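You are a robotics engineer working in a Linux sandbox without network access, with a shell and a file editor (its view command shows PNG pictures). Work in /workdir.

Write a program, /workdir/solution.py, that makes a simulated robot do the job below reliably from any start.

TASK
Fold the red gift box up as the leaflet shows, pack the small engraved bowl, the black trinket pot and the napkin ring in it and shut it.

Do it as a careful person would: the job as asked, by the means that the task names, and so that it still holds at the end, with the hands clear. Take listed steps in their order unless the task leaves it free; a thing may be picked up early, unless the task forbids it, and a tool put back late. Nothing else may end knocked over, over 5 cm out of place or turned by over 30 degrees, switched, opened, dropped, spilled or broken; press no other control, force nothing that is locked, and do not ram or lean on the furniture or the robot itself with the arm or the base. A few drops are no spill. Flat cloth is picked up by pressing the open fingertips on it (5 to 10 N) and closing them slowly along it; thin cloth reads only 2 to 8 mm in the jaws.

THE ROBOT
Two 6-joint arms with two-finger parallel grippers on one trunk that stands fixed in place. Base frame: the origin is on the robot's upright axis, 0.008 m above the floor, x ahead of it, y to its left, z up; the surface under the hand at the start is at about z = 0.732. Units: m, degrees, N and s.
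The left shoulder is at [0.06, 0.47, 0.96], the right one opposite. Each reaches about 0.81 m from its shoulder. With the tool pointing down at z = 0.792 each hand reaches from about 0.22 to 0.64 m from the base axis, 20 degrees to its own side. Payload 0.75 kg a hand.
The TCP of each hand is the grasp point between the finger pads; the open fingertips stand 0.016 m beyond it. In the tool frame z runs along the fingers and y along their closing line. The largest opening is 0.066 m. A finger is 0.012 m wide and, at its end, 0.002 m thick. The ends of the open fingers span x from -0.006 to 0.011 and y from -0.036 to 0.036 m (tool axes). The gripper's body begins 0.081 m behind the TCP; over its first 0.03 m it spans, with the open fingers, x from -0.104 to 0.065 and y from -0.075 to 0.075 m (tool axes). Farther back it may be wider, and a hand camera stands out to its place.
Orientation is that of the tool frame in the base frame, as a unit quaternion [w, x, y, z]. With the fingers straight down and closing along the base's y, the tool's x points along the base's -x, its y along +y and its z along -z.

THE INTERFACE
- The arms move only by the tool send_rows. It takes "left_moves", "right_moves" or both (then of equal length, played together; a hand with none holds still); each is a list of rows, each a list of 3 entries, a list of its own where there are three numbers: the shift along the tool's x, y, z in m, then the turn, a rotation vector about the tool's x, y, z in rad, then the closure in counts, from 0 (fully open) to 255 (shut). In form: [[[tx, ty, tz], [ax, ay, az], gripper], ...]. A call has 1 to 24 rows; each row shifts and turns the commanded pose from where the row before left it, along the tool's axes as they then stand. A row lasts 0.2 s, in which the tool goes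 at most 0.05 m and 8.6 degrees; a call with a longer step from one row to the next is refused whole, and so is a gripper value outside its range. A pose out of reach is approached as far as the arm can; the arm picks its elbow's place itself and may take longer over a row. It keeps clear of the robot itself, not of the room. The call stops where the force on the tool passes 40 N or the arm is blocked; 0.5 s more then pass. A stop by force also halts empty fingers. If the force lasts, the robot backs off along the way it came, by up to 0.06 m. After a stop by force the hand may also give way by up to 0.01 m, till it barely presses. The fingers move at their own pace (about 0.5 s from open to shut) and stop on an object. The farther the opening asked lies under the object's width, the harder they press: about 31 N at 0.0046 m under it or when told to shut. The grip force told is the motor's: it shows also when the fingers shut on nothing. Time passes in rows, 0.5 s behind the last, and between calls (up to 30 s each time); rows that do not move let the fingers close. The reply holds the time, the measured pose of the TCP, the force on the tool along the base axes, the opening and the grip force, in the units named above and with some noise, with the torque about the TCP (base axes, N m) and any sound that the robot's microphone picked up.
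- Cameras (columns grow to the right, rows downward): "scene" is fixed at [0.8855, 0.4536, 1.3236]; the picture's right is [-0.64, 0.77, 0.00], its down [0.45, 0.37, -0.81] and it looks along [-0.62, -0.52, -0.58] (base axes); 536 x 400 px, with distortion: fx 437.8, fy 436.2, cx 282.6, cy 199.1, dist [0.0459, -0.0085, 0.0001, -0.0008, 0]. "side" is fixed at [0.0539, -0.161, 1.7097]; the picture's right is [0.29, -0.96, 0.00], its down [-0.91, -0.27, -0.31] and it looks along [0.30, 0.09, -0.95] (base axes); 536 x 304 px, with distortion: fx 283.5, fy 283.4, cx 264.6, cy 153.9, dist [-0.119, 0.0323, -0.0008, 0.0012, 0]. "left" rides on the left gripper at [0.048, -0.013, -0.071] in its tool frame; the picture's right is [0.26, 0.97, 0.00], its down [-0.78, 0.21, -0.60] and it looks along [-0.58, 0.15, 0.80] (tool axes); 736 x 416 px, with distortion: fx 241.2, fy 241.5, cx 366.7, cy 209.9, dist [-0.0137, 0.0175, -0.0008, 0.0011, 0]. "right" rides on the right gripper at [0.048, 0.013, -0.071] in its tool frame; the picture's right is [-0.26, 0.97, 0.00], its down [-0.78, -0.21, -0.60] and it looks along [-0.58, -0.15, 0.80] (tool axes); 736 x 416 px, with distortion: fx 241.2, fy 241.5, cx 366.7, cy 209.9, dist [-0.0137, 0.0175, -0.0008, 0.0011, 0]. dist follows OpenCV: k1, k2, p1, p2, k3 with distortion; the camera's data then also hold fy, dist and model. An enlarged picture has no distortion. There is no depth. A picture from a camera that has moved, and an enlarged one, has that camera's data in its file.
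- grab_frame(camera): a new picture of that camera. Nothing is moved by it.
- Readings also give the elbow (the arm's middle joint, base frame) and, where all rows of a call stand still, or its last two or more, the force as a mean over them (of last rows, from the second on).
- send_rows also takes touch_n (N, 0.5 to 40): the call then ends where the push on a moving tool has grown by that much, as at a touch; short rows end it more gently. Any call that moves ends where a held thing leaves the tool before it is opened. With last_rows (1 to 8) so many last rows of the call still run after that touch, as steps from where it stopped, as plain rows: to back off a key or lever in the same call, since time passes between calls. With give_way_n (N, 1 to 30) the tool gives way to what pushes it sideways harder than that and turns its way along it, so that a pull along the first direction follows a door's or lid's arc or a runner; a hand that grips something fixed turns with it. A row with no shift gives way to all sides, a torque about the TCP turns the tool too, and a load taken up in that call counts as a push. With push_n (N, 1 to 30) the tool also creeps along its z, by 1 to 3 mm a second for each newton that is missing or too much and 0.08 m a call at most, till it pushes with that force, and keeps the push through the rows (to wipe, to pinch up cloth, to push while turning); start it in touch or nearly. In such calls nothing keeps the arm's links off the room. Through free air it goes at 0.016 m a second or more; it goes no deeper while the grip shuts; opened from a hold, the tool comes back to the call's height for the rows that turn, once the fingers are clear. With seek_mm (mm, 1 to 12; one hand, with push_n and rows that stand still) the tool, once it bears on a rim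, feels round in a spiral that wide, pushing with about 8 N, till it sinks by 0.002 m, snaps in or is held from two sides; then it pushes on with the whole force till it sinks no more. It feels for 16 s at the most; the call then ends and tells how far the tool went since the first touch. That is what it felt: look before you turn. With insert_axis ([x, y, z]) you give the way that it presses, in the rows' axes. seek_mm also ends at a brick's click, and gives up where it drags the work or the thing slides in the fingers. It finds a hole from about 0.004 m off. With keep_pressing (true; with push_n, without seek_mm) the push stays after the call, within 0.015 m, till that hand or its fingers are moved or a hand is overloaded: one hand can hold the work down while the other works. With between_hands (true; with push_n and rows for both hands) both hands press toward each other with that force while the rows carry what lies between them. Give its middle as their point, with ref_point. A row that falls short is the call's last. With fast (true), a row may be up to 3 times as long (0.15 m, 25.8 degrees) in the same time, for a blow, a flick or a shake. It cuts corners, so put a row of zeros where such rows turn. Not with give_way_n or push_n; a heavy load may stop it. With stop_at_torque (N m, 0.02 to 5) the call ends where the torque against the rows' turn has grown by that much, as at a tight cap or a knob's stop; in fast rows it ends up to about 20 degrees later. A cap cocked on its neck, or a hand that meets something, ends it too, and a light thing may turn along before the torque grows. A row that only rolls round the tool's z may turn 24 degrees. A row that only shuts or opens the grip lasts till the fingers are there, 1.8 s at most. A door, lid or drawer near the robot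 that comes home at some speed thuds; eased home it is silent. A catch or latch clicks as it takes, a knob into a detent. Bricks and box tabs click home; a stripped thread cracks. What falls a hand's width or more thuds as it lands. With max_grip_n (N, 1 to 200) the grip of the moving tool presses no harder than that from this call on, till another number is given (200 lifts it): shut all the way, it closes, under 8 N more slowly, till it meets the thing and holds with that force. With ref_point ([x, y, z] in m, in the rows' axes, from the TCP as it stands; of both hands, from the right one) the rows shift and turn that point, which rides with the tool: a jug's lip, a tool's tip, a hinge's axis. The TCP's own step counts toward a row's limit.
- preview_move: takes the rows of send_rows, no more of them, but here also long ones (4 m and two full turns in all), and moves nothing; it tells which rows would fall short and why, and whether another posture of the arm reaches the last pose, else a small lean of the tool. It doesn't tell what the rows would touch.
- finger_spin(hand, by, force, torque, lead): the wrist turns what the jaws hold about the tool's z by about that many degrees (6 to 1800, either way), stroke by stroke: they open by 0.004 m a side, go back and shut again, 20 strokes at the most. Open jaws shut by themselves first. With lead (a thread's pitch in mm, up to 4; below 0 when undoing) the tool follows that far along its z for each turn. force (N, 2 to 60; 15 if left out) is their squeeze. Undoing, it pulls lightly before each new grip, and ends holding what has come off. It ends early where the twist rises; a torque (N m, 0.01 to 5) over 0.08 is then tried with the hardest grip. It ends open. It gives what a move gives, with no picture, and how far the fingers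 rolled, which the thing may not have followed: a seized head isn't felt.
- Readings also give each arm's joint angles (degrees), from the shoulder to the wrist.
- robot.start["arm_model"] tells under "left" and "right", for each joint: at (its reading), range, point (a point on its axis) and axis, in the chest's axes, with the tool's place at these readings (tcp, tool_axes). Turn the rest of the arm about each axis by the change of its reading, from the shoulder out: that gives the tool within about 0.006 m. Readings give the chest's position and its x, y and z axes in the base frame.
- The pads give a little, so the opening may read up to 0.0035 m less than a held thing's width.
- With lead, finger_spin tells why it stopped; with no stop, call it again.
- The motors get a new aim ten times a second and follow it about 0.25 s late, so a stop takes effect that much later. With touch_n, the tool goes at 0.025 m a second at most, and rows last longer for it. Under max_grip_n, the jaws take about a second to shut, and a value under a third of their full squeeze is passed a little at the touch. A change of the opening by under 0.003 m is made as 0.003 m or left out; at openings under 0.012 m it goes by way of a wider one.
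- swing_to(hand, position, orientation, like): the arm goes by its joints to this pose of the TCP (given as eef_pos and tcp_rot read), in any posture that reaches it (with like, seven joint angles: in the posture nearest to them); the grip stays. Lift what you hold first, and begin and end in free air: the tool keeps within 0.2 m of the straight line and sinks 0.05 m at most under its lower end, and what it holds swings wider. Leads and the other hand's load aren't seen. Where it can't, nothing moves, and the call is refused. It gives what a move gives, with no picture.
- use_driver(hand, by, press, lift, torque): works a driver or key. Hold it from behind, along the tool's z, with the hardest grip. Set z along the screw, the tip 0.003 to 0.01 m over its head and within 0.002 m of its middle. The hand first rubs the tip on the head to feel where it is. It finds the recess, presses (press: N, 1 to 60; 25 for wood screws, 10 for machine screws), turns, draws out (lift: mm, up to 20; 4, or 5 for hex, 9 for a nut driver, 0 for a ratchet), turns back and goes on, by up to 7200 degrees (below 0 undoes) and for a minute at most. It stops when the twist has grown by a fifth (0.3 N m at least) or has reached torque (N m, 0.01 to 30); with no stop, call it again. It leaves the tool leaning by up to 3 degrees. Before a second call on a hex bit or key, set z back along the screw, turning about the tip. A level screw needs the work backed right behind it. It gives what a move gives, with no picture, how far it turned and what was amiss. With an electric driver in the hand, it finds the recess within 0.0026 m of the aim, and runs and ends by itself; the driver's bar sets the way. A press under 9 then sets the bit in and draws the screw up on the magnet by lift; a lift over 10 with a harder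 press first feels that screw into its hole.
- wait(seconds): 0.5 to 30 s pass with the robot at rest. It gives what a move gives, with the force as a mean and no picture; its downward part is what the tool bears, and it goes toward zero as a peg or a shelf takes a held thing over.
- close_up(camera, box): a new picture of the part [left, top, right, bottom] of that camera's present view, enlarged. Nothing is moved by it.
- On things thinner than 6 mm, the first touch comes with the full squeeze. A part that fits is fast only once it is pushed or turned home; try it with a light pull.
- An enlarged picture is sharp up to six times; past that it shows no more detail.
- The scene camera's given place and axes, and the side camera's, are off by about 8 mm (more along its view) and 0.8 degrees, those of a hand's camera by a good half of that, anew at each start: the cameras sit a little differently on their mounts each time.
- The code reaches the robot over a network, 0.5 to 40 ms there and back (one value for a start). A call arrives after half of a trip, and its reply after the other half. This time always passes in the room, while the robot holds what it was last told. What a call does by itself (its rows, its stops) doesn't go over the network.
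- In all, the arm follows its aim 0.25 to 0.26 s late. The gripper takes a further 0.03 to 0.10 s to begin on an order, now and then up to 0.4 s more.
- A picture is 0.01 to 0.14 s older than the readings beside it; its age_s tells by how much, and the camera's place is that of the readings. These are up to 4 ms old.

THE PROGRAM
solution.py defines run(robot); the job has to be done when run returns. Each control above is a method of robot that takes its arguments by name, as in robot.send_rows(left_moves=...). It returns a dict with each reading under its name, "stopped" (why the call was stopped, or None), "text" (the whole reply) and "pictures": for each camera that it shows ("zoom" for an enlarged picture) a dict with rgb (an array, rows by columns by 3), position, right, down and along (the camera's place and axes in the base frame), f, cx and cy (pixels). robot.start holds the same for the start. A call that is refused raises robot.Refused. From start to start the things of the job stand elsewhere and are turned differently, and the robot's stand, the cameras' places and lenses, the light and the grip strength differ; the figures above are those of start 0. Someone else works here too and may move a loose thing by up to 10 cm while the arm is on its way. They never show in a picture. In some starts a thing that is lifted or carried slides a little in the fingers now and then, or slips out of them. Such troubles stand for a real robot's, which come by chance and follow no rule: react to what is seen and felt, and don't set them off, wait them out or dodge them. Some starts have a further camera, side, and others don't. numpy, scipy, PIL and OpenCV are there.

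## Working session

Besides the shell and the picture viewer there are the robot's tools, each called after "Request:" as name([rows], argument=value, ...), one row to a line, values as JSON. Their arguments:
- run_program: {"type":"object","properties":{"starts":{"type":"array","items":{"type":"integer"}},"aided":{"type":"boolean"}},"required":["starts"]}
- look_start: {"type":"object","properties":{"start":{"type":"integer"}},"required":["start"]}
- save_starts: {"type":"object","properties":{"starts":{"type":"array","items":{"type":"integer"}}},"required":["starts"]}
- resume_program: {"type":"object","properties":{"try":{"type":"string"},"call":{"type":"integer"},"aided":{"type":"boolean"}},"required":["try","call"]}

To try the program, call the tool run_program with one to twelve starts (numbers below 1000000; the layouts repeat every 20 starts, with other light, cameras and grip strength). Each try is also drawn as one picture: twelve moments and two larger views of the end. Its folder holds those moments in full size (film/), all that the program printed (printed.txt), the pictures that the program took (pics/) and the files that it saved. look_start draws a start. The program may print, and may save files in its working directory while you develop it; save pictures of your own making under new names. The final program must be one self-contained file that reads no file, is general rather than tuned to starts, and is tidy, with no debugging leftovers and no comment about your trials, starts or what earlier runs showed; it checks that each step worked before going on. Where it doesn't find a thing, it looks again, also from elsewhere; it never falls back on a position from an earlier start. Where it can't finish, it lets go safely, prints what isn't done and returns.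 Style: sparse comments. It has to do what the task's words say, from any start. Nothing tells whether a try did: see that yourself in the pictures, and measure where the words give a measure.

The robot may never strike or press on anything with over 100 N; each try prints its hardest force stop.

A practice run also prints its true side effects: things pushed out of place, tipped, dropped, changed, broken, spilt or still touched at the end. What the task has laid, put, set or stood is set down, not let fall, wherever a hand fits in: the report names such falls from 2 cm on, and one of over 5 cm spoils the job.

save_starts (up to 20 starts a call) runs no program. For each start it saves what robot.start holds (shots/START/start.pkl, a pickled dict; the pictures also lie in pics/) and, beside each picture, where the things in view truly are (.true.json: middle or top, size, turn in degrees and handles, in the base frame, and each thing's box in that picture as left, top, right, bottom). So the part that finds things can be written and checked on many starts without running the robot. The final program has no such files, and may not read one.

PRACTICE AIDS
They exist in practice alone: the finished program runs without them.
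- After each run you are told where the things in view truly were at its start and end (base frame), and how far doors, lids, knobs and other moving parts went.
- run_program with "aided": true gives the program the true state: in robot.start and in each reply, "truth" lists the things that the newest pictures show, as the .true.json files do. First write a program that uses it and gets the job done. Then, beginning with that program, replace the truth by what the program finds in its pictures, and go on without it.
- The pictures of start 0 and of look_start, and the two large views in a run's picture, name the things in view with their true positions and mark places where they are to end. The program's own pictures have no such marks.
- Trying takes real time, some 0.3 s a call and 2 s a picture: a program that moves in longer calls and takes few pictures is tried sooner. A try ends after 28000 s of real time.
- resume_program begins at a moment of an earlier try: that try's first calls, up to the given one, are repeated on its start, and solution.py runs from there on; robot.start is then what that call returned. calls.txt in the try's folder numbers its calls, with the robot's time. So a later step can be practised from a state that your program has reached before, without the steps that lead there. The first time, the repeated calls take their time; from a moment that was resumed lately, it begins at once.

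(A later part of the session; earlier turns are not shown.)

Request:
run_program(starts=[730,731,732,733,734,735,736,737,738,739])

```text
start 730: the program ran to its end; ended at 1497 s after 730 calls; force stops 0; side effects: none; picture: runs/132_start730/film.png
truly, at the start (base frame, m): red gift box middle [0.343, 0.128, 0.745], turned 20.0 degrees; small engraved bowl middle [0.274, -0.149, 0.756], turned -125.0 degrees; red gift box inside top [0.342, 0.13, 0.746], turned 20.0 degrees; black trinket pot middle [0.416, -0.207, 0.755], turned 72.0 degrees; napkin ring middle [0.535, -0.049, 0.755], turned 116.0 degrees; red gift box back wall middle [0.304, 0.234, 0.745], turned to -0.0 degrees (shut 90.0, open 0.0); red gift box left side middle [0.227, 0.086, 0.745], turned to 0.0 degrees (shut 90.0, open 0.0); red gift box left back ear middle [0.189, 0.192, 0.745], turned to 0.0 degrees (shut 90.0, open 0.0); red gift box front wall middle [0.381, 0.021, 0.745], turned to -0.0 degrees (shut 90.0, open 0.0); red gift box left front ear middle [0.265, -0.02, 0.745], turned to -0.0 degrees (shut 90.0, open 0.0); red gift box right side middle [0.459, 0.17, 0.745], turned to 0.0 degrees (shut 90.0, open 0.0); red gift box right back ear middle [0.42, 0.276, 0.745], turned to 0.0 degrees (shut 90.0, open 0.0); red gift box wall top middle [0.391, -0.007, 0.745], turned to -0.0 degrees (shut 90.0, open 0.0); red gift box inner wall middle [0.401, -0.034, 0.745], turned to -0.0 degrees (shut 90.0, open 0.0); red gift box lid middle [0.267, 0.336, 0.745], turned to -0.0 degrees (shut 90.0, open 0.0); red gift box right front ear middle [0.497, 0.064, 0.745], turned to -0.0 degrees (shut 90.0, open 0.0)
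truly, at the end (base frame, m): red gift box middle [0.379, -0.099, 0.745], turned 0.0 degrees; small engraved bowl middle [0.38, -0.13, 0.759], turned -36.0 degrees; red gift box inside top [0.379, -0.098, 0.746], turned 0.0 degrees; black trinket pot middle [0.428, -0.074, 0.758], turned 42.0 degrees; napkin ring middle [0.33, -0.073, 0.758], turned 86.0 degrees; red gift box wall top middle [0.379, -0.183, 0.798], turned to 92.8 degrees (shut 90.0, open 0.0); red gift box left front ear middle [0.312, -0.183, 0.771], turned to 89.6 degrees (shut 90.0, open 0.0); red gift box front wall middle [0.379, -0.186, 0.771], turned to 89.5 degrees (shut 90.0, open 0.0); red gift box inner wall middle [0.379, -0.179, 0.771], turned to 86.4 degrees (shut 90.0, open 0.0); red gift box lid flap middle [0.379, -0.175, 0.769], turned to 85.6 degrees (shut 90.0, open 0.0); red gift box right front ear middle [0.446, -0.183, 0.772], turned to 89.6 degrees (shut 90.0, open 0.0); red gift box left side middle [0.282, -0.099, 0.771], turned to 89.6 degrees (shut 90.0, open 0.0); red gift box left lid wing middle [0.289, -0.095, 0.774], turned to 94.4 degrees (shut 90.0, open 0.0); red gift box lid middle [0.379, -0.092, 0.794], turned to 94.3 degrees (shut 90.0, open 0.0); red gift box right lid wing middle [0.47, -0.095, 0.774], turned to 94.2 degrees (shut 90.0, open 0.0); red gift box right side middle [0.476, -0.099, 0.771], turned to 89.6 degrees (shut 90.0, open 0.0)
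truly, parts that move: red gift box back wall turns from 90 (shut) to 0 (open) degrees: -0 at the start, -0.7 to 90.5 on the way, 88 at the end; red gift box left side turns from 90 (shut) to 0 (open) degrees: 0 at the start, 0 to 146.8 on the way, 89.6 at the end; red gift box left back ear turns from 90 (shut) to 0 (open) degrees: 0 at the start, -27.9 to 146.2 on the way, 89.5 at the end; red gift box front wall turns from 90 (shut) to 0 (open) degrees: -0 at the start, -0 to 90.5 on the way, 89.5 at the end; red gift box left front ear turns from 90 (shut) to 0 (open) degrees: -0 at the start, -27.9 to 146.5 on the way, 89.6 at the end; red gift box right side turns from 90 (shut) to 0 (open) degrees: 0 at the start, 0 to 146.6 on the way, 89.6 at the end; red gift box right back ear turns from 90 (shut) to 0 (open) degrees: 0 at the start, -27.9 to 147.9 on the way, 89.5 at the end; red gift box wall top turns from 90 (shut) to 0 (open) degrees: -0 at the start, -1.3 to 107.8 on the way, 92.8 at the end
Trouble: a pose was out of reach
Trouble: a pose was out of reach

start 731: the program ran to its end; ended at 1431 s after 690 calls; force stops 0; side effects: none; picture: runs/132_start731/film.png
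truly, at the start (base frame, m): red gift box middle [0.422, 0.003, 0.742], turned -14.0 degrees; small engraved bowl middle [0.322, -0.313, 0.752], turned -149.0 degrees; red gift box inside top [0.422, 0.005, 0.744], turned -14.0 degrees; black trinket pot middle [0.232, -0.185, 0.752], turned -84.0 degrees; napkin ring middle [0.5, -0.292, 0.753], turned -84.0 degrees; red gift box left side middle [0.303, 0.034, 0.742], turned to 0.0 degrees (shut 90.0, open 0.0); red gift box left front ear middle [0.275, -0.075, 0.742], turned to -0.0 degrees (shut 90.0, open 0.0); red gift box front wall middle [0.394, -0.106, 0.742], turned to -0.0 degrees (shut 90.0, open 0.0); red gift box wall top middle [0.387, -0.135, 0.742], turned to -0.0 degrees (shut 90.0, open 0.0); red gift box left back ear middle [0.331, 0.143, 0.742], turned to 0.0 degrees (shut 90.0, open 0.0); red gift box back wall middle [0.45, 0.113, 0.742], turned to -0.0 degrees (shut 90.0, open 0.0); red gift box inner wall middle [0.379, -0.164, 0.742], turned to -0.0 degrees (shut 90.0, open 0.0); red gift box right side middle [0.541, -0.027, 0.742], turned to 0.0 degrees (shut 90.0, open 0.0); red gift box right front ear middle [0.513, -0.136, 0.742], turned to -0.0 degrees (shut 90.0, open 0.0); red gift box right back ear middle [0.569, 0.082, 0.742], turned to 0.0 degrees (shut 90.0, open 0.0); red gift box lid middle [0.477, 0.218, 0.742], turned to 0.0 degrees (shut 90.0, open 0.0)
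truly, at the end (base frame, m): red gift box middle [0.385, -0.102, 0.742], turned -1.0 degrees; small engraved bowl middle [0.39, -0.132, 0.755], turned -59.0 degrees; red gift box inside top [0.385, -0.1, 0.744], turned -1.0 degrees; black trinket pot middle [0.434, -0.074, 0.755], turned 96.0 degrees; napkin ring middle [0.337, -0.075, 0.756], turned -129.0 degrees; red gift box wall top middle [0.384, -0.185, 0.795], turned to 88.3 degrees (shut 90.0, open 0.0); red gift box left front ear middle [0.317, -0.184, 0.769], turned to 89.6 degrees (shut 90.0, open 0.0); red gift box front wall middle [0.384, -0.189, 0.769], turned to 89.5 degrees (shut 90.0, open 0.0); red gift box lid flap middle [0.384, -0.177, 0.775], turned to 87.9 degrees (shut 90.0, open 0.0); red gift box inner wall middle [0.384, -0.182, 0.769], turned to 90.9 degrees (shut 90.0, open 0.0); red gift box right front ear middle [0.451, -0.186, 0.769], turned to 89.6 degrees (shut 90.0, open 0.0); red gift box left lid wing middle [0.294, -0.097, 0.776], turned to 93.5 degrees (shut 90.0, open 0.0); red gift box left side middle [0.288, -0.1, 0.769], turned to 89.9 degrees (shut 90.0, open 0.0); red gift box lid middle [0.385, -0.095, 0.796], turned to 91.8 degrees (shut 90.0, open 0.0); red gift box right lid wing middle [0.475, -0.1, 0.776], turned to 96.3 degrees (shut 90.0, open 0.0); red gift box right side middle [0.482, -0.103, 0.769], turned to 89.6 degrees (shut 90.0, open 0.0)
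truly, parts that move: red gift box left side turns from 90 (shut) to 0 (open) degrees: 0 at the start, 0 to 146.4 on the way, 89.9 at the end; red gift box left front ear turns from 90 (shut) to 0 (open) degrees: -0 at the start, -27.9 to 146.6 on the way, 89.6 at the end; red gift box front wall turns from 90 (shut) to 0 (open) degrees: -0 at the start, -0 to 90.5 on the way, 89.5 at the end; red gift box wall top turns from 90 (shut) to 0 (open) degrees: -0 at the start, -1.9 to 102.1 on the way, 88.3 at the end; red gift box left back ear turns from 90 (shut) to 0 (open) degrees: 0 at the start, -27.9 to 146.4 on the way, 89.5 at the end; red gift box back wall turns from 90 (shut) to 0 (open) degrees: -0 at the start, -0.9 to 90.5 on the way, 87.6 at the end; red gift box inner wall turns from 90 (shut) to 0 (open) degrees: -0 at the start, -0 to 111 on the way, 90.9 at the end; red gift box right side turns from 90 (shut) to 0 (open) degrees: 0 at the start, 0 to 145.6 on the way, 89.6 at the end
Trouble: a thing isn't where it was

start 732: the program ran to its end; ended at 1360 s after 645 calls; force stops 0; side effects: none; picture: runs/132_start732/film.png
truly, at the start (base frame, m): red gift box middle [0.377, -0.009, 0.747], turned 2.0 degrees; small engraved bowl middle [0.304, -0.256, 0.758], turned -94.0 degrees; red gift box inside top [0.377, -0.007, 0.749], turned 2.0 degrees; black trinket pot middle [0.556, -0.155, 0.758], turned 83.0 degrees; napkin ring middle [0.416, -0.265, 0.757], turned -2.0 degrees; red gift box back wall middle [0.373, 0.105, 0.747], turned to -0.0 degrees (shut 90.0, open 0.0); red gift box left back ear middle [0.25, 0.1, 0.747], turned to 0.0 degrees (shut 90.0, open 0.0); red gift box left side middle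 [0.254, -0.013, 0.747], turned to 0.0 degrees (shut 90.0, open 0.0); red gift box right back ear middle [0.496, 0.108, 0.747], turned to 0.0 degrees (shut 90.0, open 0.0); red gift box lid middle [0.369, 0.213, 0.747], turned to 0.0 degrees (shut 90.0, open 0.0); red gift box right side middle [0.5, -0.004, 0.747], turned to 0.0 degrees (shut 90.0, open 0.0); red gift box inner wall middle [0.383, -0.181, 0.747], turned to -0.0 degrees (shut 90.0, open 0.0); red gift box left lid wing middle [0.257, 0.212, 0.747], turned to 0.0 degrees (shut 90.0, open 0.0); red gift box front wall middle [0.381, -0.122, 0.747], turned to -0.0 degrees (shut 90.0, open 0.0); red gift box wall top middle [0.382, -0.152, 0.747], turned to -0.0 degrees (shut 90.0, open 0.0); red gift box right lid wing middle [0.482, 0.22, 0.747], turned to 0.0 degrees (shut 90.0, open 0.0)
truly, at the end (base frame, m): red gift box middle [0.382, -0.115, 0.747], turned 0.0 degrees; small engraved bowl middle [0.381, -0.143, 0.761], turned -177.0 degrees; red gift box inside top [0.382, -0.113, 0.749], turned 0.0 degrees; black trinket pot middle [0.432, -0.089, 0.761], turned 99.0 degrees; napkin ring middle [0.332, -0.086, 0.76], turned -47.0 degrees; red gift box wall top middle [0.382, -0.198, 0.8], turned to 92.8 degrees (shut 90.0, open 0.0); red gift box left front ear middle [0.315, -0.198, 0.774], turned to 89.6 degrees (shut 90.0, open 0.0); red gift box front wall middle [0.382, -0.201, 0.774], turned to 89.5 degrees (shut 90.0, open 0.0); red gift box inner wall middle [0.382, -0.194, 0.774], turned to 86.5 degrees (shut 90.0, open 0.0); red gift box lid flap middle [0.382, -0.19, 0.777], turned to 87.1 degrees (shut 90.0, open 0.0); red gift box right front ear middle [0.45, -0.198, 0.774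], turned to 89.6 degrees (shut 90.0, open 0.0); red gift box left lid wing middle [0.291, -0.111, 0.779], turned to 92.6 degrees (shut 90.0, open 0.0); red gift box lid middle [0.382, -0.107, 0.8], turned to 92.6 degrees (shut 90.0, open 0.0); red gift box left side middle [0.286, -0.114, 0.774], turned to 89.6 degrees (shut 90.0, open 0.0); leaflet middle [0.618, 0.286, 0.878], turned -70.0 degrees; red gift box right lid wing middle [0.473, -0.111, 0.779], turned to 95.4 degrees (shut 90.0, open 0.0)
truly, parts that move: red gift box back wall turns from 90 (shut) to 0 (open) degrees: -0 at the start, -0.9 to 90.5 on the way, 87.7 at the end; red gift box left back ear turns from 90 (shut) to 0 (open) degrees: 0 at the start, -27.8 to 147.1 on the way, 89.5 at the end; red gift box left side turns from 90 (shut) to 0 (open) degrees: 0 at the start, 0 to 146.2 on the way, 89.6 at the end; red gift box right back ear turns from 90 (shut) to 0 (open) degrees: 0 at the start, -27.9 to 156.7 on the way, 89.9 at the end; red gift box lid turns from 90 (shut) to 0 (open) degrees: 0 at the start, -1 to 92.6 on the way, 92.6 at the end; red gift box right side turns from 90 (shut) to 0 (open) degrees: 0 at the start, 0 to 146.8 on the way, 89.7 at the end; red gift box inner wall turns from 90 (shut) to 0 (open) degrees: -0 at the start, -0 to 99.7 on the way, 86.5 at the end; red gift box left lid wing turns from 90 (shut) to 0 (open) degrees: 0 at the start, 0 to 158.9 on the way, 92.6 at the end

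start 733: the program ran to its end; ended at 1411 s after 687 calls; force stops 0; side effects: none; picture: runs/132_start733/film.png
truly, at the start (base frame, m): red gift box middle [0.368, 0.084, 0.75], turned -2.0 degrees; small engraved bowl middle [0.269, -0.174, 0.76], turned -54.0 degrees; red gift box inside top [0.368, 0.085, 0.751], turned -2.0 degrees; black trinket pot middle [0.421, -0.197, 0.76], turned -34.0 degrees; napkin ring middle [0.528, -0.121, 0.76], turned 5.0 degrees; red gift box left side middle [0.245, 0.087, 0.75], turned to 0.0 degrees (shut 90.0, open 0.0); red gift box inner wall middle [0.363, -0.089, 0.75], turned to -0.0 degrees (shut 90.0, open 0.0); red gift box back wall middle [0.371, 0.197, 0.75], turned to -0.0 degrees (shut 90.0, open 0.0); red gift box left back ear middle [0.248, 0.199, 0.75], turned to 0.0 degrees (shut 90.0, open 0.0); red gift box wall top middle [0.364, -0.06, 0.75], turned to -0.0 degrees (shut 90.0, open 0.0); red gift box front wall middle [0.365, -0.03, 0.75], turned to -0.0 degrees (shut 90.0, open 0.0); red gift box left front ear middle [0.242, -0.026, 0.75], turned to -0.0 degrees (shut 90.0, open 0.0); red gift box right side middle [0.491, 0.08, 0.75], turned to 0.0 degrees (shut 90.0, open 0.0); red gift box right back ear middle [0.494, 0.193, 0.75], turned to 0.0 degrees (shut 90.0, open 0.0); red gift box lid middle [0.374, 0.305, 0.75], turned to 0.0 degrees (shut 90.0, open 0.0); red gift box right front ear middle [0.487, -0.032, 0.75], turned to -0.0 degrees (shut 90.0, open 0.0)
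truly, at the end (base frame, m): red gift box middle [0.383, -0.099, 0.75], turned 1.0 degrees; small engraved bowl middle [0.388, -0.131, 0.763], turned 37.0 degrees; red gift box inside top [0.383, -0.097, 0.751], turned 1.0 degrees; black trinket pot middle [0.437, -0.075, 0.763], turned -34.0 degrees; napkin ring middle [0.331, -0.074, 0.763], turned -56.0 degrees; red gift box wall top middle [0.384, -0.182, 0.803], turned to 87.8 degrees (shut 90.0, open 0.0); red gift box left front ear middle [0.317, -0.183, 0.776], turned to 89.6 degrees (shut 90.0, open 0.0); red gift box front wall middle [0.384, -0.185, 0.776], turned to 89.5 degrees (shut 90.0, open 0.0); red gift box lid flap middle [0.384, -0.174, 0.781], turned to 87.5 degrees (shut 90.0, open 0.0); red gift box inner wall middle [0.384, -0.178, 0.777], turned to 91.4 degrees (shut 90.0, open 0.0); red gift box right front ear middle [0.451, -0.181, 0.776], turned to 89.6 degrees (shut 90.0, open 0.0); red gift box left lid wing middle [0.292, -0.096, 0.782], turned to 92.4 degrees (shut 90.0, open 0.0); red gift box lid middle [0.383, -0.091, 0.803], turned to 92.2 degrees (shut 90.0, open 0.0); red gift box left side middle [0.286, -0.099, 0.776], turned to 89.7 degrees (shut 90.0, open 0.0); red gift box right lid wing middle [0.474, -0.094, 0.782], turned to 92.5 degrees (shut 90.0, open 0.0); red gift box right side middle [0.48, -0.098, 0.776], turned to 89.6 degrees (shut 90.0, open 0.0)
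truly, parts that move: red gift box left side turns from 90 (shut) to 0 (open) degrees: 0 at the start, 0 to 146.7 on the way, 89.7 at the end; red gift box inner wall turns from 90 (shut) to 0 (open) degrees: -0 at the start, -0.1 to 110.2 on the way, 91.4 at the end; red gift box back wall turns from 90 (shut) to 0 (open) degrees: -0 at the start, -1 to 90.5 on the way, 87.6 at the end; red gift box left back ear turns from 90 (shut) to 0 (open) degrees: 0 at the start, -27.9 to 144.8 on the way, 89.5 at the end; red gift box wall top turns from 90 (shut) to 0 (open) degrees: -0 at the start, -0.4 to 98.3 on the way, 87.8 at the end; red gift box front wall turns from 90 (shut) to 0 (open) degrees: -0 at the start, -0 to 90.5 on the way, 89.5 at the end; red gift box left front ear turns from 90 (shut) to 0 (open) degrees: -0 at the start, -27.9 to 146.8 on the way, 89.6 at the end; red gift box right side turns from 90 (shut) to 0 (open) degrees: 0 at the start, 0 to 144.8 on the way, 89.6 at the end

start 734: the program ran to its end; ended at 1389 s after 684 calls; force stops 0; side effects: none; picture: runs/132_start734/film.png
truly, at the start (base frame, m): red gift box middle [0.437, 0.097, 0.745], turned -1.0 degrees; small engraved bowl middle [0.596, -0.129, 0.755], turned 17.0 degrees; red gift box inside top [0.437, 0.099, 0.747], turned -1.0 degrees; black trinket pot middle [0.297, -0.114, 0.756], turned -153.0 degrees; napkin ring middle [0.47, -0.234, 0.755], turned -134.0 degrees; red gift box back wall middle [0.44, 0.21, 0.745], turned to -0.0 degrees (shut 90.0, open 0.0); red gift box left back ear middle [0.317, 0.212, 0.745], turned to 0.0 degrees (shut 90.0, open 0.0); red gift box left side middle [0.314, 0.1, 0.745], turned to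 0.0 degrees (shut 90.0, open 0.0); red gift box lid middle [0.442, 0.318, 0.745], turned to 0.0 degrees (shut 90.0, open 0.0); red gift box left lid wing middle [0.33, 0.324, 0.745], turned to 0.0 degrees (shut 90.0, open 0.0); red gift box right back ear middle [0.563, 0.207, 0.745], turned to 0.0 degrees (shut 90.0, open 0.0); red gift box front wall middle [0.435, -0.016, 0.745], turned to -0.0 degrees (shut 90.0, open 0.0); red gift box right side middle [0.56, 0.094, 0.745], turned to 0.0 degrees (shut 90.0, open 0.0); red gift box left front ear middle [0.312, -0.013, 0.745], turned to -0.0 degrees (shut 90.0, open 0.0); red gift box wall top middle [0.434, -0.046, 0.745], turned to -0.0 degrees (shut 90.0, open 0.0); red gift box right lid wing middle [0.555, 0.319, 0.745], turned to 0.0 degrees (shut 90.0, open 0.0)
truly, at the end (base frame, m): red gift box middle [0.385, -0.107, 0.745], turned -1.0 degrees; small engraved bowl middle [0.383, -0.143, 0.758], turned -12.0 degrees; red gift box inside top [0.385, -0.106, 0.747], turned -1.0 degrees; black trinket pot middle [0.434, -0.082, 0.759], turned -155.0 degrees; napkin ring middle [0.333, -0.082, 0.758], turned -179.0 degrees; red gift box wall top middle [0.383, -0.191, 0.798], turned to 87.9 degrees (shut 90.0, open 0.0); red gift box left front ear middle [0.316, -0.189, 0.772], turned to 89.6 degrees (shut 90.0, open 0.0); red gift box front wall middle [0.383, -0.194, 0.772], turned to 89.5 degrees (shut 90.0, open 0.0); red gift box inner wall middle [0.383, -0.187, 0.772], turned to 91.3 degrees (shut 90.0, open 0.0); red gift box lid flap middle [0.383, -0.183, 0.776], turned to 87.4 degrees (shut 90.0, open 0.0); red gift box right front ear middle [0.45, -0.192, 0.772], turned to 89.6 degrees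 (shut 90.0, open 0.0); red gift box left lid wing middle [0.294, -0.102, 0.778], turned to 92.4 degrees (shut 90.0, open 0.0); red gift box left side middle [0.288, -0.106, 0.772], turned to 89.7 degrees (shut 90.0, open 0.0); red gift box lid middle [0.385, -0.1, 0.798], turned to 92.4 degrees (shut 90.0, open 0.0); red gift box right lid wing middle [0.475, -0.106, 0.778], turned to 95.3 degrees (shut 90.0, open 0.0); red gift box right side middle [0.481, -0.109, 0.772], turned to 89.6 degrees (shut 90.0, open 0.0)
truly, parts that move: red gift box back wall turns from 90 (shut) to 0 (open) degrees: -0 at the start, -0.7 to 90.5 on the way, 87.6 at the end; red gift box left back ear turns from 90 (shut) to 0 (open) degrees: 0 at the start, -26.4 to 147 on the way, 89.5 at the end; red gift box left side turns from 90 (shut) to 0 (open) degrees: 0 at the start, 0 to 145.8 on the way, 89.7 at the end; red gift box lid turns from 90 (shut) to 0 (open) degrees: 0 at the start, -1.1 to 92.4 on the way, 92.4 at the end; red gift box left lid wing turns from 90 (shut) to 0 (open) degrees: 0 at the start, 0 to 157.7 on the way, 92.4 at the end; red gift box right back ear turns from 90 (shut) to 0 (open) degrees: 0 at the start, -27.9 to 147.3 on the way, 89.5 at the end; red gift box front wall turns from 90 (shut) to 0 (open) degrees: -0 at the start, -0 to 90.5 on the way, 89.5 at the end; red gift box right side turns from 90 (shut) to 0 (open) degrees: 0 at the start, 0 to 146.7 on the way, 89.6 at the end

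start 735: the program ran to its end; ended at 1372 s after 669 calls; force stops 0; side effects: none; picture: runs/132_start735/film.png
truly, at the start (base frame, m): red gift box middle [0.373, -0.013, 0.748], turned -10.0 degrees; small engraved bowl middle [0.39, -0.323, 0.758], turned 83.0 degrees; red gift box inside top [0.373, -0.012, 0.75], turned -10.0 degrees; black trinket pot middle [0.539, -0.315, 0.759], turned 85.0 degrees; napkin ring middle [0.541, -0.225, 0.759], turned -46.0 degrees; red gift box left side middle [0.252, 0.009, 0.748], turned to 0.0 degrees (shut 90.0, open 0.0); red gift box left front ear middle [0.232, -0.102, 0.748], turned to -0.0 degrees (shut 90.0, open 0.0); red gift box left back ear middle [0.273, 0.12, 0.748], turned to 0.0 degrees (shut 90.0, open 0.0); red gift box front wall middle [0.353, -0.125, 0.748], turned to -0.0 degrees (shut 90.0, open 0.0); red gift box back wall middle [0.394, 0.098, 0.748], turned to -0.0 degrees (shut 90.0, open 0.0); red gift box wall top middle [0.347, -0.154, 0.748], turned to -0.0 degrees (shut 90.0, open 0.0); red gift box inner wall middle [0.342, -0.183, 0.748], turned to -0.0 degrees (shut 90.0, open 0.0); red gift box right side middle [0.494, -0.036, 0.748], turned to 0.0 degrees (shut 90.0, open 0.0); red gift box right front ear middle [0.474, -0.146, 0.748], turned to -0.0 degrees (shut 90.0, open 0.0); red gift box right back ear middle [0.514, 0.075, 0.748], turned to 0.0 degrees (shut 90.0, open 0.0); red gift box left lid wing middle [0.303, 0.228, 0.748], turned to 0.0 degrees (shut 90.0, open 0.0)
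truly, at the end (base frame, m): red gift box middle [0.38, -0.115, 0.748], turned -1.0 degrees; small engraved bowl middle [0.377, -0.145, 0.761], turned -9.0 degrees; red gift box inside top [0.38, -0.113, 0.75], turned -1.0 degrees; black trinket pot middle [0.332, -0.09, 0.762], turned 37.0 degrees; napkin ring middle [0.43, -0.091, 0.762], turned -46.0 degrees; red gift box wall top middle [0.378, -0.199, 0.801], turned to 91.7 degrees (shut 90.0, open 0.0); red gift box left front ear middle [0.311, -0.197, 0.775], turned to 89.6 degrees (shut 90.0, open 0.0); red gift box front wall middle [0.378, -0.202, 0.775], turned to 89.5 degrees (shut 90.0, open 0.0); red gift box inner wall middle [0.378, -0.195, 0.775], turned to 87.5 degrees (shut 90.0, open 0.0); red gift box lid flap middle [0.379, -0.19, 0.772], turned to 85.6 degrees (shut 90.0, open 0.0); red gift box right front ear middle [0.446, -0.199, 0.775], turned to 89.6 degrees (shut 90.0, open 0.0); red gift box left side middle [0.283, -0.114, 0.775], turned to 89.8 degrees (shut 90.0, open 0.0); red gift box left lid wing middle [0.288, -0.109, 0.777], turned to 91.4 degrees (shut 90.0, open 0.0); red gift box lid middle [0.38, -0.108, 0.798], turned to 94.2 degrees (shut 90.0, open 0.0); red gift box right lid wing middle [0.471, -0.112, 0.777], turned to 92.6 degrees (shut 90.0, open 0.0); red gift box right side middle [0.476, -0.117, 0.775], turned to 89.6 degrees (shut 90.0, open 0.0)
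truly, parts that move: red gift box left side turns from 90 (shut) to 0 (open) degrees: 0 at the start, 0 to 146.2 on the way, 89.8 at the end; red gift box left front ear turns from 90 (shut) to 0 (open) degrees: -0 at the start, -27.9 to 146.3 on the way, 89.6 at the end; red gift box left back ear turns from 90 (shut) to 0 (open) degrees: 0 at the start, -27.8 to 145.7 on the way, 89.5 at the end; red gift box front wall turns from 90 (shut) to 0 (open) degrees: -0 at the start, -0 to 90.6 on the way, 89.5 at the end; red gift box back wall turns from 90 (shut) to 0 (open) degrees: -0 at the start, -0.5 to 90.5 on the way, 88.1 at the end; red gift box wall top turns from 90 (shut) to 0 (open) degrees: -0 at the start, -2.7 to 101.5 on the way, 91.7 at the end; red gift box inner wall turns from 90 (shut) to 0 (open) degrees: -0 at the start, -0 to 99 on the way, 87.5 at the end; red gift box right side turns from 90 (shut) to 0 (open) degrees: 0 at the start, 0 to 145.1 on the way, 89.6 at the end
Trouble: stopped in row 3 (right hand): the held thing left the tool; the commanded pose is now the measured one

start 736: the program ran to its end; ended at 1435 s after 674 calls; force stops 0; side effects: none; picture: runs/132_start736/film.png
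truly, at the start (base frame, m): red gift box middle [0.346, 0.193, 0.745], turned -2.0 degrees; small engraved bowl middle [0.309, -0.2, 0.755], turned -93.0 degrees; red gift box inside top [0.346, 0.195, 0.747], turned -2.0 degrees; black trinket pot middle [0.556, -0.229, 0.756], turned 6.0 degrees; napkin ring middle [0.494, -0.062, 0.757], turned -151.0 degrees; red gift box front wall middle [0.342, 0.08, 0.745], turned to -0.0 degrees (shut 90.0, open 0.0); red gift box wall top middle [0.341, 0.05, 0.745], turned to -0.0 degrees (shut 90.0, open 0.0); red gift box inner wall middle [0.34, 0.021, 0.745], turned to -0.0 degrees (shut 90.0, open 0.0); red gift box left front ear middle [0.219, 0.085, 0.745], turned to -0.0 degrees (shut 90.0, open 0.0); red gift box left side middle [0.223, 0.197, 0.745], turned to 0.0 degrees (shut 90.0, open 0.0); red gift box right front ear middle [0.465, 0.076, 0.745], turned to -0.0 degrees (shut 90.0, open 0.0); red gift box right side middle [0.469, 0.189, 0.745], turned to 0.0 degrees (shut 90.0, open 0.0); red gift box back wall middle [0.35, 0.306, 0.745], turned to -0.0 degrees (shut 90.0, open 0.0); red gift box left back ear middle [0.227, 0.31, 0.745], turned to 0.0 degrees (shut 90.0, open 0.0); red gift box right back ear middle [0.473, 0.301, 0.745], turned to 0.0 degrees (shut 90.0, open 0.0); red gift box lid middle [0.354, 0.414, 0.745], turned to 0.0 degrees (shut 90.0, open 0.0)
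truly, at the end (base frame, m): red gift box middle [0.38, -0.111, 0.745], turned -1.0 degrees; small engraved bowl middle [0.382, -0.143, 0.758], turned 5.0 degrees; red gift box inside top [0.38, -0.109, 0.747], turned -1.0 degrees; black trinket pot middle [0.433, -0.087, 0.759], turned 21.0 degrees; napkin ring middle [0.33, -0.085, 0.76], turned 164.0 degrees; red gift box wall top middle [0.378, -0.195, 0.798], turned to 93.9 degrees (shut 90.0, open 0.0); red gift box left front ear middle [0.311, -0.193, 0.772], turned to 89.6 degrees (shut 90.0, open 0.0); red gift box front wall middle [0.378, -0.198, 0.772], turned to 89.5 degrees (shut 90.0, open 0.0); red gift box inner wall middle [0.378, -0.191, 0.772], turned to 85.3 degrees (shut 90.0, open 0.0); red gift box lid flap middle [0.378, -0.186, 0.772], turned to 86.2 degrees (shut 90.0, open 0.0); red gift box right front ear middle [0.446, -0.196, 0.772], turned to 89.6 degrees (shut 90.0, open 0.0); red gift box left side middle [0.283, -0.109, 0.772], turned to 89.8 degrees (shut 90.0, open 0.0); red gift box left lid wing middle [0.289, -0.105, 0.776], turned to 91.6 degrees (shut 90.0, open 0.0); red gift box lid middle [0.38, -0.104, 0.796], turned to 93.5 degrees (shut 90.0, open 0.0); red gift box right lid wing middle [0.471, -0.109, 0.776], turned to 92.9 degrees (shut 90.0, open 0.0); red gift box right side middle [0.477, -0.113, 0.772], turned to 89.7 degrees (shut 90.0, open 0.0)
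truly, parts that move: red gift box front wall turns from 90 (shut) to 0 (open) degrees: -0 at the start, -0 to 90.6 on the way, 89.5 at the end; red gift box wall top turns from 90 (shut) to 0 (open) degrees: -0 at the start, -2 to 103.1 on the way, 93.9 at the end; red gift box inner wall turns from 90 (shut) to 0 (open) degrees: -0 at the start, -0 to 99 on the way, 85.3 at the end; red gift box left front ear turns from 90 (shut) to 0 (open) degrees: -0 at the start, -27.2 to 146.3 on the way, 89.6 at the end; red gift box left side turns from 90 (shut) to 0 (open) degrees: 0 at the start, 0 to 146 on the way, 89.8 at the end; red gift box right front ear turns from 90 (shut) to 0 (open) degrees: -0 at the start, -22.7 to 149.9 on the way, 89.6 at the end; red gift box right side turns from 90 (shut) to 0 (open) degrees: 0 at the start, 0 to 144.4 on the way, 89.7 at the end; red gift box back wall turns from 90 (shut) to 0 (open) degrees: -0 at the start, -0.5 to 90.5 on the way, 87.7 at the end

start 737: the program ran to its end; ended at 1387 s after 664 calls; force stops 0; side effects: none; picture: runs/132_start737/film.png
truly, at the start (base frame, m): red gift box middle [0.443, 0.056, 0.749], turned 3.0 degrees; small engraved bowl middle [0.281, -0.258, 0.76], turned -167.0 degrees; red gift box inside top [0.443, 0.058, 0.75], turned 3.0 degrees; black trinket pot middle [0.314, -0.156, 0.759], turned -75.0 degrees; napkin ring middle [0.606, -0.181, 0.76], turned -163.0 degrees; red gift box inner wall middle [0.453, -0.116, 0.749], turned to -0.0 degrees (shut 90.0, open 0.0); red gift box left front ear middle [0.327, -0.063, 0.749], turned to -0.0 degrees (shut 90.0, open 0.0); red gift box wall top middle [0.452, -0.087, 0.749], turned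 to -0.0 degrees (shut 90.0, open 0.0); red gift box left side middle [0.32, 0.049, 0.749], turned to 0.0 degrees (shut 90.0, open 0.0); red gift box front wall middle [0.45, -0.057, 0.749], turned to -0.0 degrees (shut 90.0, open 0.0); red gift box left back ear middle [0.314, 0.161, 0.749], turned to 0.0 degrees (shut 90.0, open 0.0); red gift box back wall middle [0.436, 0.169, 0.749], turned to -0.0 degrees (shut 90.0, open 0.0); red gift box right front ear middle [0.573, -0.049, 0.749], turned to -0.0 degrees (shut 90.0, open 0.0); red gift box left lid wing middle [0.317, 0.274, 0.749], turned to 0.0 degrees (shut 90.0, open 0.0); red gift box right side middle [0.566, 0.064, 0.749], turned to 0.0 degrees (shut 90.0, open 0.0); red gift box lid middle [0.43, 0.277, 0.749], turned to 0.0 degrees (shut 90.0, open 0.0)
truly, at the end (base frame, m): red gift box middle [0.383, -0.109, 0.749], turned 1.0 degrees; small engraved bowl middle [0.382, -0.14, 0.763], turned 177.0 degrees; red gift box inside top [0.383, -0.107, 0.75], turned 1.0 degrees; black trinket pot middle [0.334, -0.085, 0.762], turned -119.0 degrees; napkin ring middle [0.433, -0.083, 0.763], turned -177.0 degrees; red gift box wall top middle [0.384, -0.193, 0.802], turned to 89.3 degrees (shut 90.0, open 0.0); red gift box left front ear middle [0.316, -0.193, 0.775], turned to 89.6 degrees (shut 90.0, open 0.0); red gift box front wall middle [0.384, -0.196, 0.775], turned to 89.5 degrees (shut 90.0, open 0.0); red gift box inner wall middle [0.384, -0.189, 0.776], turned to 89.9 degrees (shut 90.0, open 0.0); red gift box lid flap middle [0.384, -0.184, 0.777], turned to 86.6 degrees (shut 90.0, open 0.0); red gift box right front ear middle [0.451, -0.192, 0.775], turned to 89.6 degrees (shut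 90.0, open 0.0); red gift box left side middle [0.286, -0.11, 0.775], turned to 89.6 degrees (shut 90.0, open 0.0); red gift box left lid wing middle [0.292, -0.106, 0.78], turned to 92.7 degrees (shut 90.0, open 0.0); red gift box lid middle [0.383, -0.102, 0.8], turned to 93.2 degrees (shut 90.0, open 0.0); red gift box right lid wing middle [0.473, -0.104, 0.78], turned to 95.0 degrees (shut 90.0, open 0.0); red gift box right side middle [0.48, -0.108, 0.775], turned to 89.6 degrees (shut 90.0, open 0.0)
truly, parts that move: red gift box inner wall turns from 90 (shut) to 0 (open) degrees: -0 at the start, -0 to 109.4 on the way, 89.9 at the end; red gift box left front ear turns from 90 (shut) to 0 (open) degrees: -0 at the start, -27.7 to 147.4 on the way, 89.6 at the end; red gift box wall top turns from 90 (shut) to 0 (open) degrees: -0 at the start, -0.9 to 102.8 on the way, 89.3 at the end; red gift box left side turns from 90 (shut) to 0 (open) degrees: 0 at the start, 0 to 146.2 on the way, 89.6 at the end; red gift box front wall turns from 90 (shut) to 0 (open) degrees: -0 at the start, -0 to 90.5 on the way, 89.5 at the end; red gift box left back ear turns from 90 (shut) to 0 (open) degrees: 0 at the start, -27.7 to 146.3 on the way, 89.5 at the end; red gift box back wall turns from 90 (shut) to 0 (open) degrees: -0 at the start, -1.4 to 90.5 on the way, 87.7 at the end; red gift box right front ear turns from 90 (shut) to 0 (open) degrees: -0 at the start, -26.8 to 150.4 on the way, 89.6 at the end

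start 738: the program ran to its end; ended at 1390 s after 666 calls; force stops 0; side effects: none; picture: runs/132_start738/film.png
truly, at the start (base frame, m): red gift box middle [0.325, 0.139, 0.738], turned 7.0 degrees; small engraved bowl middle [0.333, -0.304, 0.747], turned 157.0 degrees; red gift box inside top [0.324, 0.14, 0.739], turned 7.0 degrees; black trinket pot middle [0.314, -0.172, 0.748], turned 27.0 degrees; napkin ring middle [0.423, -0.162, 0.749], turned 107.0 degrees; red gift box inner wall middle [0.346, -0.033, 0.738], turned to -0.0 degrees (shut 90.0, open 0.0); red gift box wall top middle [0.342, -0.004, 0.738], turned to -0.0 degrees (shut 90.0, open 0.0); red gift box left side middle [0.202, 0.124, 0.738], turned to 0.0 degrees (shut 90.0, open 0.0); red gift box front wall middle [0.338, 0.026, 0.738], turned to -0.0 degrees (shut 90.0, open 0.0); red gift box left front ear middle [0.216, 0.012, 0.738], turned to -0.0 degrees (shut 90.0, open 0.0); red gift box right front ear middle [0.46, 0.042, 0.738], turned to -0.0 degrees (shut 90.0, open 0.0); red gift box back wall middle [0.311, 0.251, 0.738], turned to -0.0 degrees (shut 90.0, open 0.0); red gift box left back ear middle [0.189, 0.235, 0.738], turned to 0.0 degrees (shut 90.0, open 0.0); red gift box right side middle [0.447, 0.153, 0.738], turned to 0.0 degrees (shut 90.0, open 0.0); red gift box right back ear middle [0.433, 0.265, 0.738], turned to 0.0 degrees (shut 90.0, open 0.0); red gift box lid middle [0.298, 0.358, 0.738], turned to 0.0 degrees (shut 90.0, open 0.0)
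truly, at the end (base frame, m): red gift box middle [0.364, -0.106, 0.738], turned -3.0 degrees; red gift box inside top [0.364, -0.105, 0.739], turned -3.0 degrees; black trinket pot middle [0.318, -0.077, 0.751], turned -18.0 degrees; napkin ring middle [0.414, -0.081, 0.752], turned 93.0 degrees; red gift box wall top middle [0.36, -0.19, 0.791], turned to 89.4 degrees (shut 90.0, open 0.0); red gift box left front ear middle [0.293, -0.186, 0.765], turned to 89.6 degrees (shut 90.0, open 0.0); red gift box front wall middle [0.36, -0.193, 0.765], turned to 89.5 degrees (shut 90.0, open 0.0); red gift box inner wall middle [0.36, -0.186, 0.765], turned to 89.8 degrees (shut 90.0, open 0.0); red gift box lid flap middle [0.36, -0.182, 0.767], turned to 86.9 degrees (shut 90.0, open 0.0); red gift box right front ear middle [0.427, -0.193, 0.765], turned to 89.6 degrees (shut 90.0, open 0.0); red gift box lid middle [0.365, -0.099, 0.79], turned to 92.8 degrees (shut 90.0, open 0.0); red gift box left lid wing middle [0.274, -0.098, 0.77], turned to 93.9 degrees (shut 90.0, open 0.0); red gift box left side middle [0.268, -0.101, 0.765], turned to 89.6 degrees (shut 90.0, open 0.0); red gift box right lid wing middle [0.455, -0.107, 0.77], turned to 92.4 degrees (shut 90.0, open 0.0); red gift box right side middle [0.461, -0.111, 0.765], turned to 89.6 degrees (shut 90.0, open 0.0); red gift box left back ear middle [0.301, -0.02, 0.765], turned to 89.5 degrees (shut 90.0, open 0.0)
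truly, parts that move: red gift box inner wall turns from 90 (shut) to 0 (open) degrees: -0 at the start, -0 to 109.9 on the way, 89.8 at the end; red gift box wall top turns from 90 (shut) to 0 (open) degrees: -0 at the start, -0 to 107.9 on the way, 89.4 at the end; red gift box left side turns from 90 (shut) to 0 (open) degrees: 0 at the start, 0 to 146.6 on the way, 89.6 at the end; red gift box front wall turns from 90 (shut) to 0 (open) degrees: -0 at the start, -0 to 90.5 on the way, 89.5 at the end; red gift box left front ear turns from 90 (shut) to 0 (open) degrees: -0 at the start, -27.9 to 146.8 on the way, 89.6 at the end; red gift box right front ear turns from 90 (shut) to 0 (open) degrees: -0 at the start, -27.6 to 150.3 on the way, 89.6 at the end; red gift box back wall turns from 90 (shut) to 0 (open) degrees: -0 at the start, -1.8 to 90.5 on the way, 87.7 at the end; red gift box left back ear turns from 90 (shut) to 0 (open) degrees: 0 at the start, -27.9 to 147.5 on the way, 89.5 at the end

start 739: the program ran to its end; ended at 1435 s after 689 calls; force stops 0; side effects: none; picture: runs/132_start739/film.png
truly, at the start (base frame, m): red gift box middle [0.258, 0.208, 0.735], turned 4.0 degrees; small engraved bowl middle [0.463, -0.005, 0.745], turned -161.0 degrees; red gift box inside top [0.258, 0.21, 0.736], turned 4.0 degrees; black trinket pot middle [0.371, -0.173, 0.745], turned -134.0 degrees; napkin ring middle [0.316, -0.088, 0.745], turned 36.0 degrees; red gift box right side middle [0.38, 0.217, 0.735], turned to 0.0 degrees (shut 90.0, open 0.0); red gift box right front ear middle [0.389, 0.105, 0.735], turned to -0.0 degrees (shut 90.0, open 0.0); red gift box right back ear middle [0.372, 0.329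, 0.735], turned to 0.0 degrees (shut 90.0, open 0.0); red gift box front wall middle [0.266, 0.095, 0.735], turned to -0.0 degrees (shut 90.0, open 0.0); red gift box wall top middle [0.268, 0.065, 0.735], turned to -0.0 degrees (shut 90.0, open 0.0); red gift box back wall middle [0.249, 0.321, 0.735], turned to -0.0 degrees (shut 90.0, open 0.0); leaflet middle [0.646, 0.222, 0.866], turned -87.0 degrees; red gift box inner wall middle [0.271, 0.036, 0.735], turned to -0.0 degrees (shut 90.0, open 0.0); red gift box left side middle [0.135, 0.199, 0.735], turned to 0.0 degrees (shut 90.0, open 0.0); red gift box right lid wing middle [0.353, 0.44, 0.735], turned to 0.0 degrees (shut 90.0, open 0.0); red gift box left front ear middle [0.143, 0.087, 0.735], turned to -0.0 degrees (shut 90.0, open 0.0)
truly, at the end (base frame, m): red gift box middle [0.378, -0.115, 0.735], turned -2.0 degrees; small engraved bowl middle [0.372, -0.143, 0.748], turned 91.0 degrees; red gift box inside top [0.378, -0.113, 0.736], turned -2.0 degrees; black trinket pot middle [0.334, -0.088, 0.748], turned 177.0 degrees; napkin ring middle [0.433, -0.092, 0.748], turned 21.0 degrees; red gift box wall top middle [0.375, -0.199, 0.788], turned to 90.9 degrees (shut 90.0, open 0.0); red gift box left front ear middle [0.308, -0.197, 0.762], turned to 89.6 degrees (shut 90.0, open 0.0); red gift box front wall middle [0.375, -0.202, 0.762], turned to 89.5 degrees (shut 90.0, open 0.0); red gift box inner wall middle [0.375, -0.195, 0.762], turned to 88.3 degrees (shut 90.0, open 0.0); red gift box lid flap middle [0.376, -0.19, 0.759], turned to 85.5 degrees (shut 90.0, open 0.0); red gift box right front ear middle [0.443, -0.2, 0.762], turned to 89.6 degrees (shut 90.0, open 0.0); red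 gift box left side middle [0.281, -0.112, 0.762], turned to 89.6 degrees (shut 90.0, open 0.0); red gift box left lid wing middle [0.286, -0.108, 0.764], turned to 90.8 degrees (shut 90.0, open 0.0); red gift box lid middle [0.378, -0.108, 0.785], turned to 94.3 degrees (shut 90.0, open 0.0); lamp arm middle [0.285, -0.679, 0.775], turned 94.0 degrees; lamp arm middle [0.335, -0.676, 0.775], turned 94.0 degrees
truly, parts that move: red gift box right side turns from 90 (shut) to 0 (open) degrees: 0 at the start, 0 to 144.7 on the way, 89.6 at the end; red gift box right front ear turns from 90 (shut) to 0 (open) degrees: -0 at the start, -23.4 to 149.6 on the way, 89.6 at the end; red gift box right back ear turns from 90 (shut) to 0 (open) degrees: 0 at the start, -23.3 to 156.7 on the way, 89.9 at the end; red gift box front wall turns from 90 (shut) to 0 (open) degrees: -0 at the start, -0 to 90.5 on the way, 89.5 at the end; red gift box wall top turns from 90 (shut) to 0 (open) degrees: -0 at the start, -2.1 to 99.3 on the way, 90.9 at the end; red gift box back wall turns from 90 (shut) to 0 (open) degrees: -0 at the start, -0.2 to 90.5 on the way, 88 at the end; red gift box inner wall turns from 90 (shut) to 0 (open) degrees: -0 at the start, -0 to 108.8 on the way, 88.3 at the end; red gift box left side turns from 90 (shut) to 0 (open) degrees: 0 at the start, 0 to 146.1 on the way, 89.6 at the end
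Trouble: a thing isn't where it was
```

```bash
cd /workdir
ls runs/132_start738/pics/*.png | sort -t/ -k4 -n | tail -n 12 | tr '\n' ' '; python3 - <<'EOF'
import glob,cv2,numpy as np
fs=sorted(glob.glob('runs/132_start738/pics/*right.png'),key=lambda f:int(f.split('/')[-1].split('_')[0]))[-2:]
cv2.imwrite('/tmp/a.png',np.hstack([cv2.imread(f) for f in fs]))
EOF
echo; ls runs/132_start730/pics/*.png | sed 's/.*\///; s/.png//; s/_right/r/; s/_left/l/' | sort -n | tr '\n' ' '; echo; grep -n swing runs/132_start730/calls.txt | tr '\n' ';'; grep -c . runs/132_start730/calls.txt; grep wait runs/132_start730/calls.txt | tr '\n' ';'
```

```text
runs/132_start738/pics/659_right.png runs/132_start738/pics/669_right.png runs/132_start738/pics/671_right.png runs/132_start738/pics/674_right.png runs/132_start738/pics/676_right.png runs/132_start738/pics/688_right.png runs/132_start738/pics/690_right.png runs/132_start738/pics/692_right.png runs/132_start738/pics/697_left.png runs/132_start738/pics/699_left.png runs/132_start738/pics/721_left.png runs/132_start738/pics/723_left.png 
000_scene 000_side 000l 000r 006l 009l 011l 014l 018l 024r 026r 028r 031r 033r 036r 039r 041r 043r 046r 048r 050r 053r 055r 057r 069r 071r 084r 086r 099r 101r 103r 105r 108r 110r 112r 116r 118l 129r 131l 136l 138l 140l 143l 145l 147l 152r 154r 156r 159r 161r 163r 165r 167l 170l 173l 187l 191l 200l 203r 205l 212r 214l 216l 219l 235l 239l 247l 250r 252l 259r 261l 265l 276l 280r 282l 286r 297r 300r 303r 305r 307l 313r 315l 319r 322r 336r 339r 346r 349r 361r 363r 375r 377r 409l 413r 415r 417r 419l 423l 425l 428r 430l 436r 438l 441l 444l 455l 459l 467l 470r 472l 478r 480l 482l 485l 499l 503l 512r 514l 521r 523l 525l 528l 537l 541l 551r 553l 559r 561l 563l 566l 575l 580l 587l 590r 592l 594l 597l 611l 615l 623l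 626r 628l 635r 637l 643l 645l 660l 662l 676l 678l 684r 686r 688r 690r 692r 694r 696r 698r 700r 702r 704r 715r 717r 720r 722r 735r 737r 740r 742r 754r 756r 758r 764l 766l 788l 790l 
1:1 1.6 s swing_to;2:2 3.2 s swing_to;456:456 905.6 s swing_to;458:458 910.4 s swing_to;493:493 969.5 s swing_to;495:495 974.2 s swing_to;730
164 300.8 s wait;207 383.9 s wait;230 428.7 s wait;234 445.2 s wait;249 476.0 s wait;253 492.7 s wait;310 619.9 s wait;321 654.8 s wait;325 670.1 s wait;357 729.4 s wait;413 834.0 s wait;529 1041.4 s wait;563 1112.8 s wait;595 1183.5 s wait;611 1232.6 s wait;718 1458.6 s wait;723 1480.5 s wait;
```

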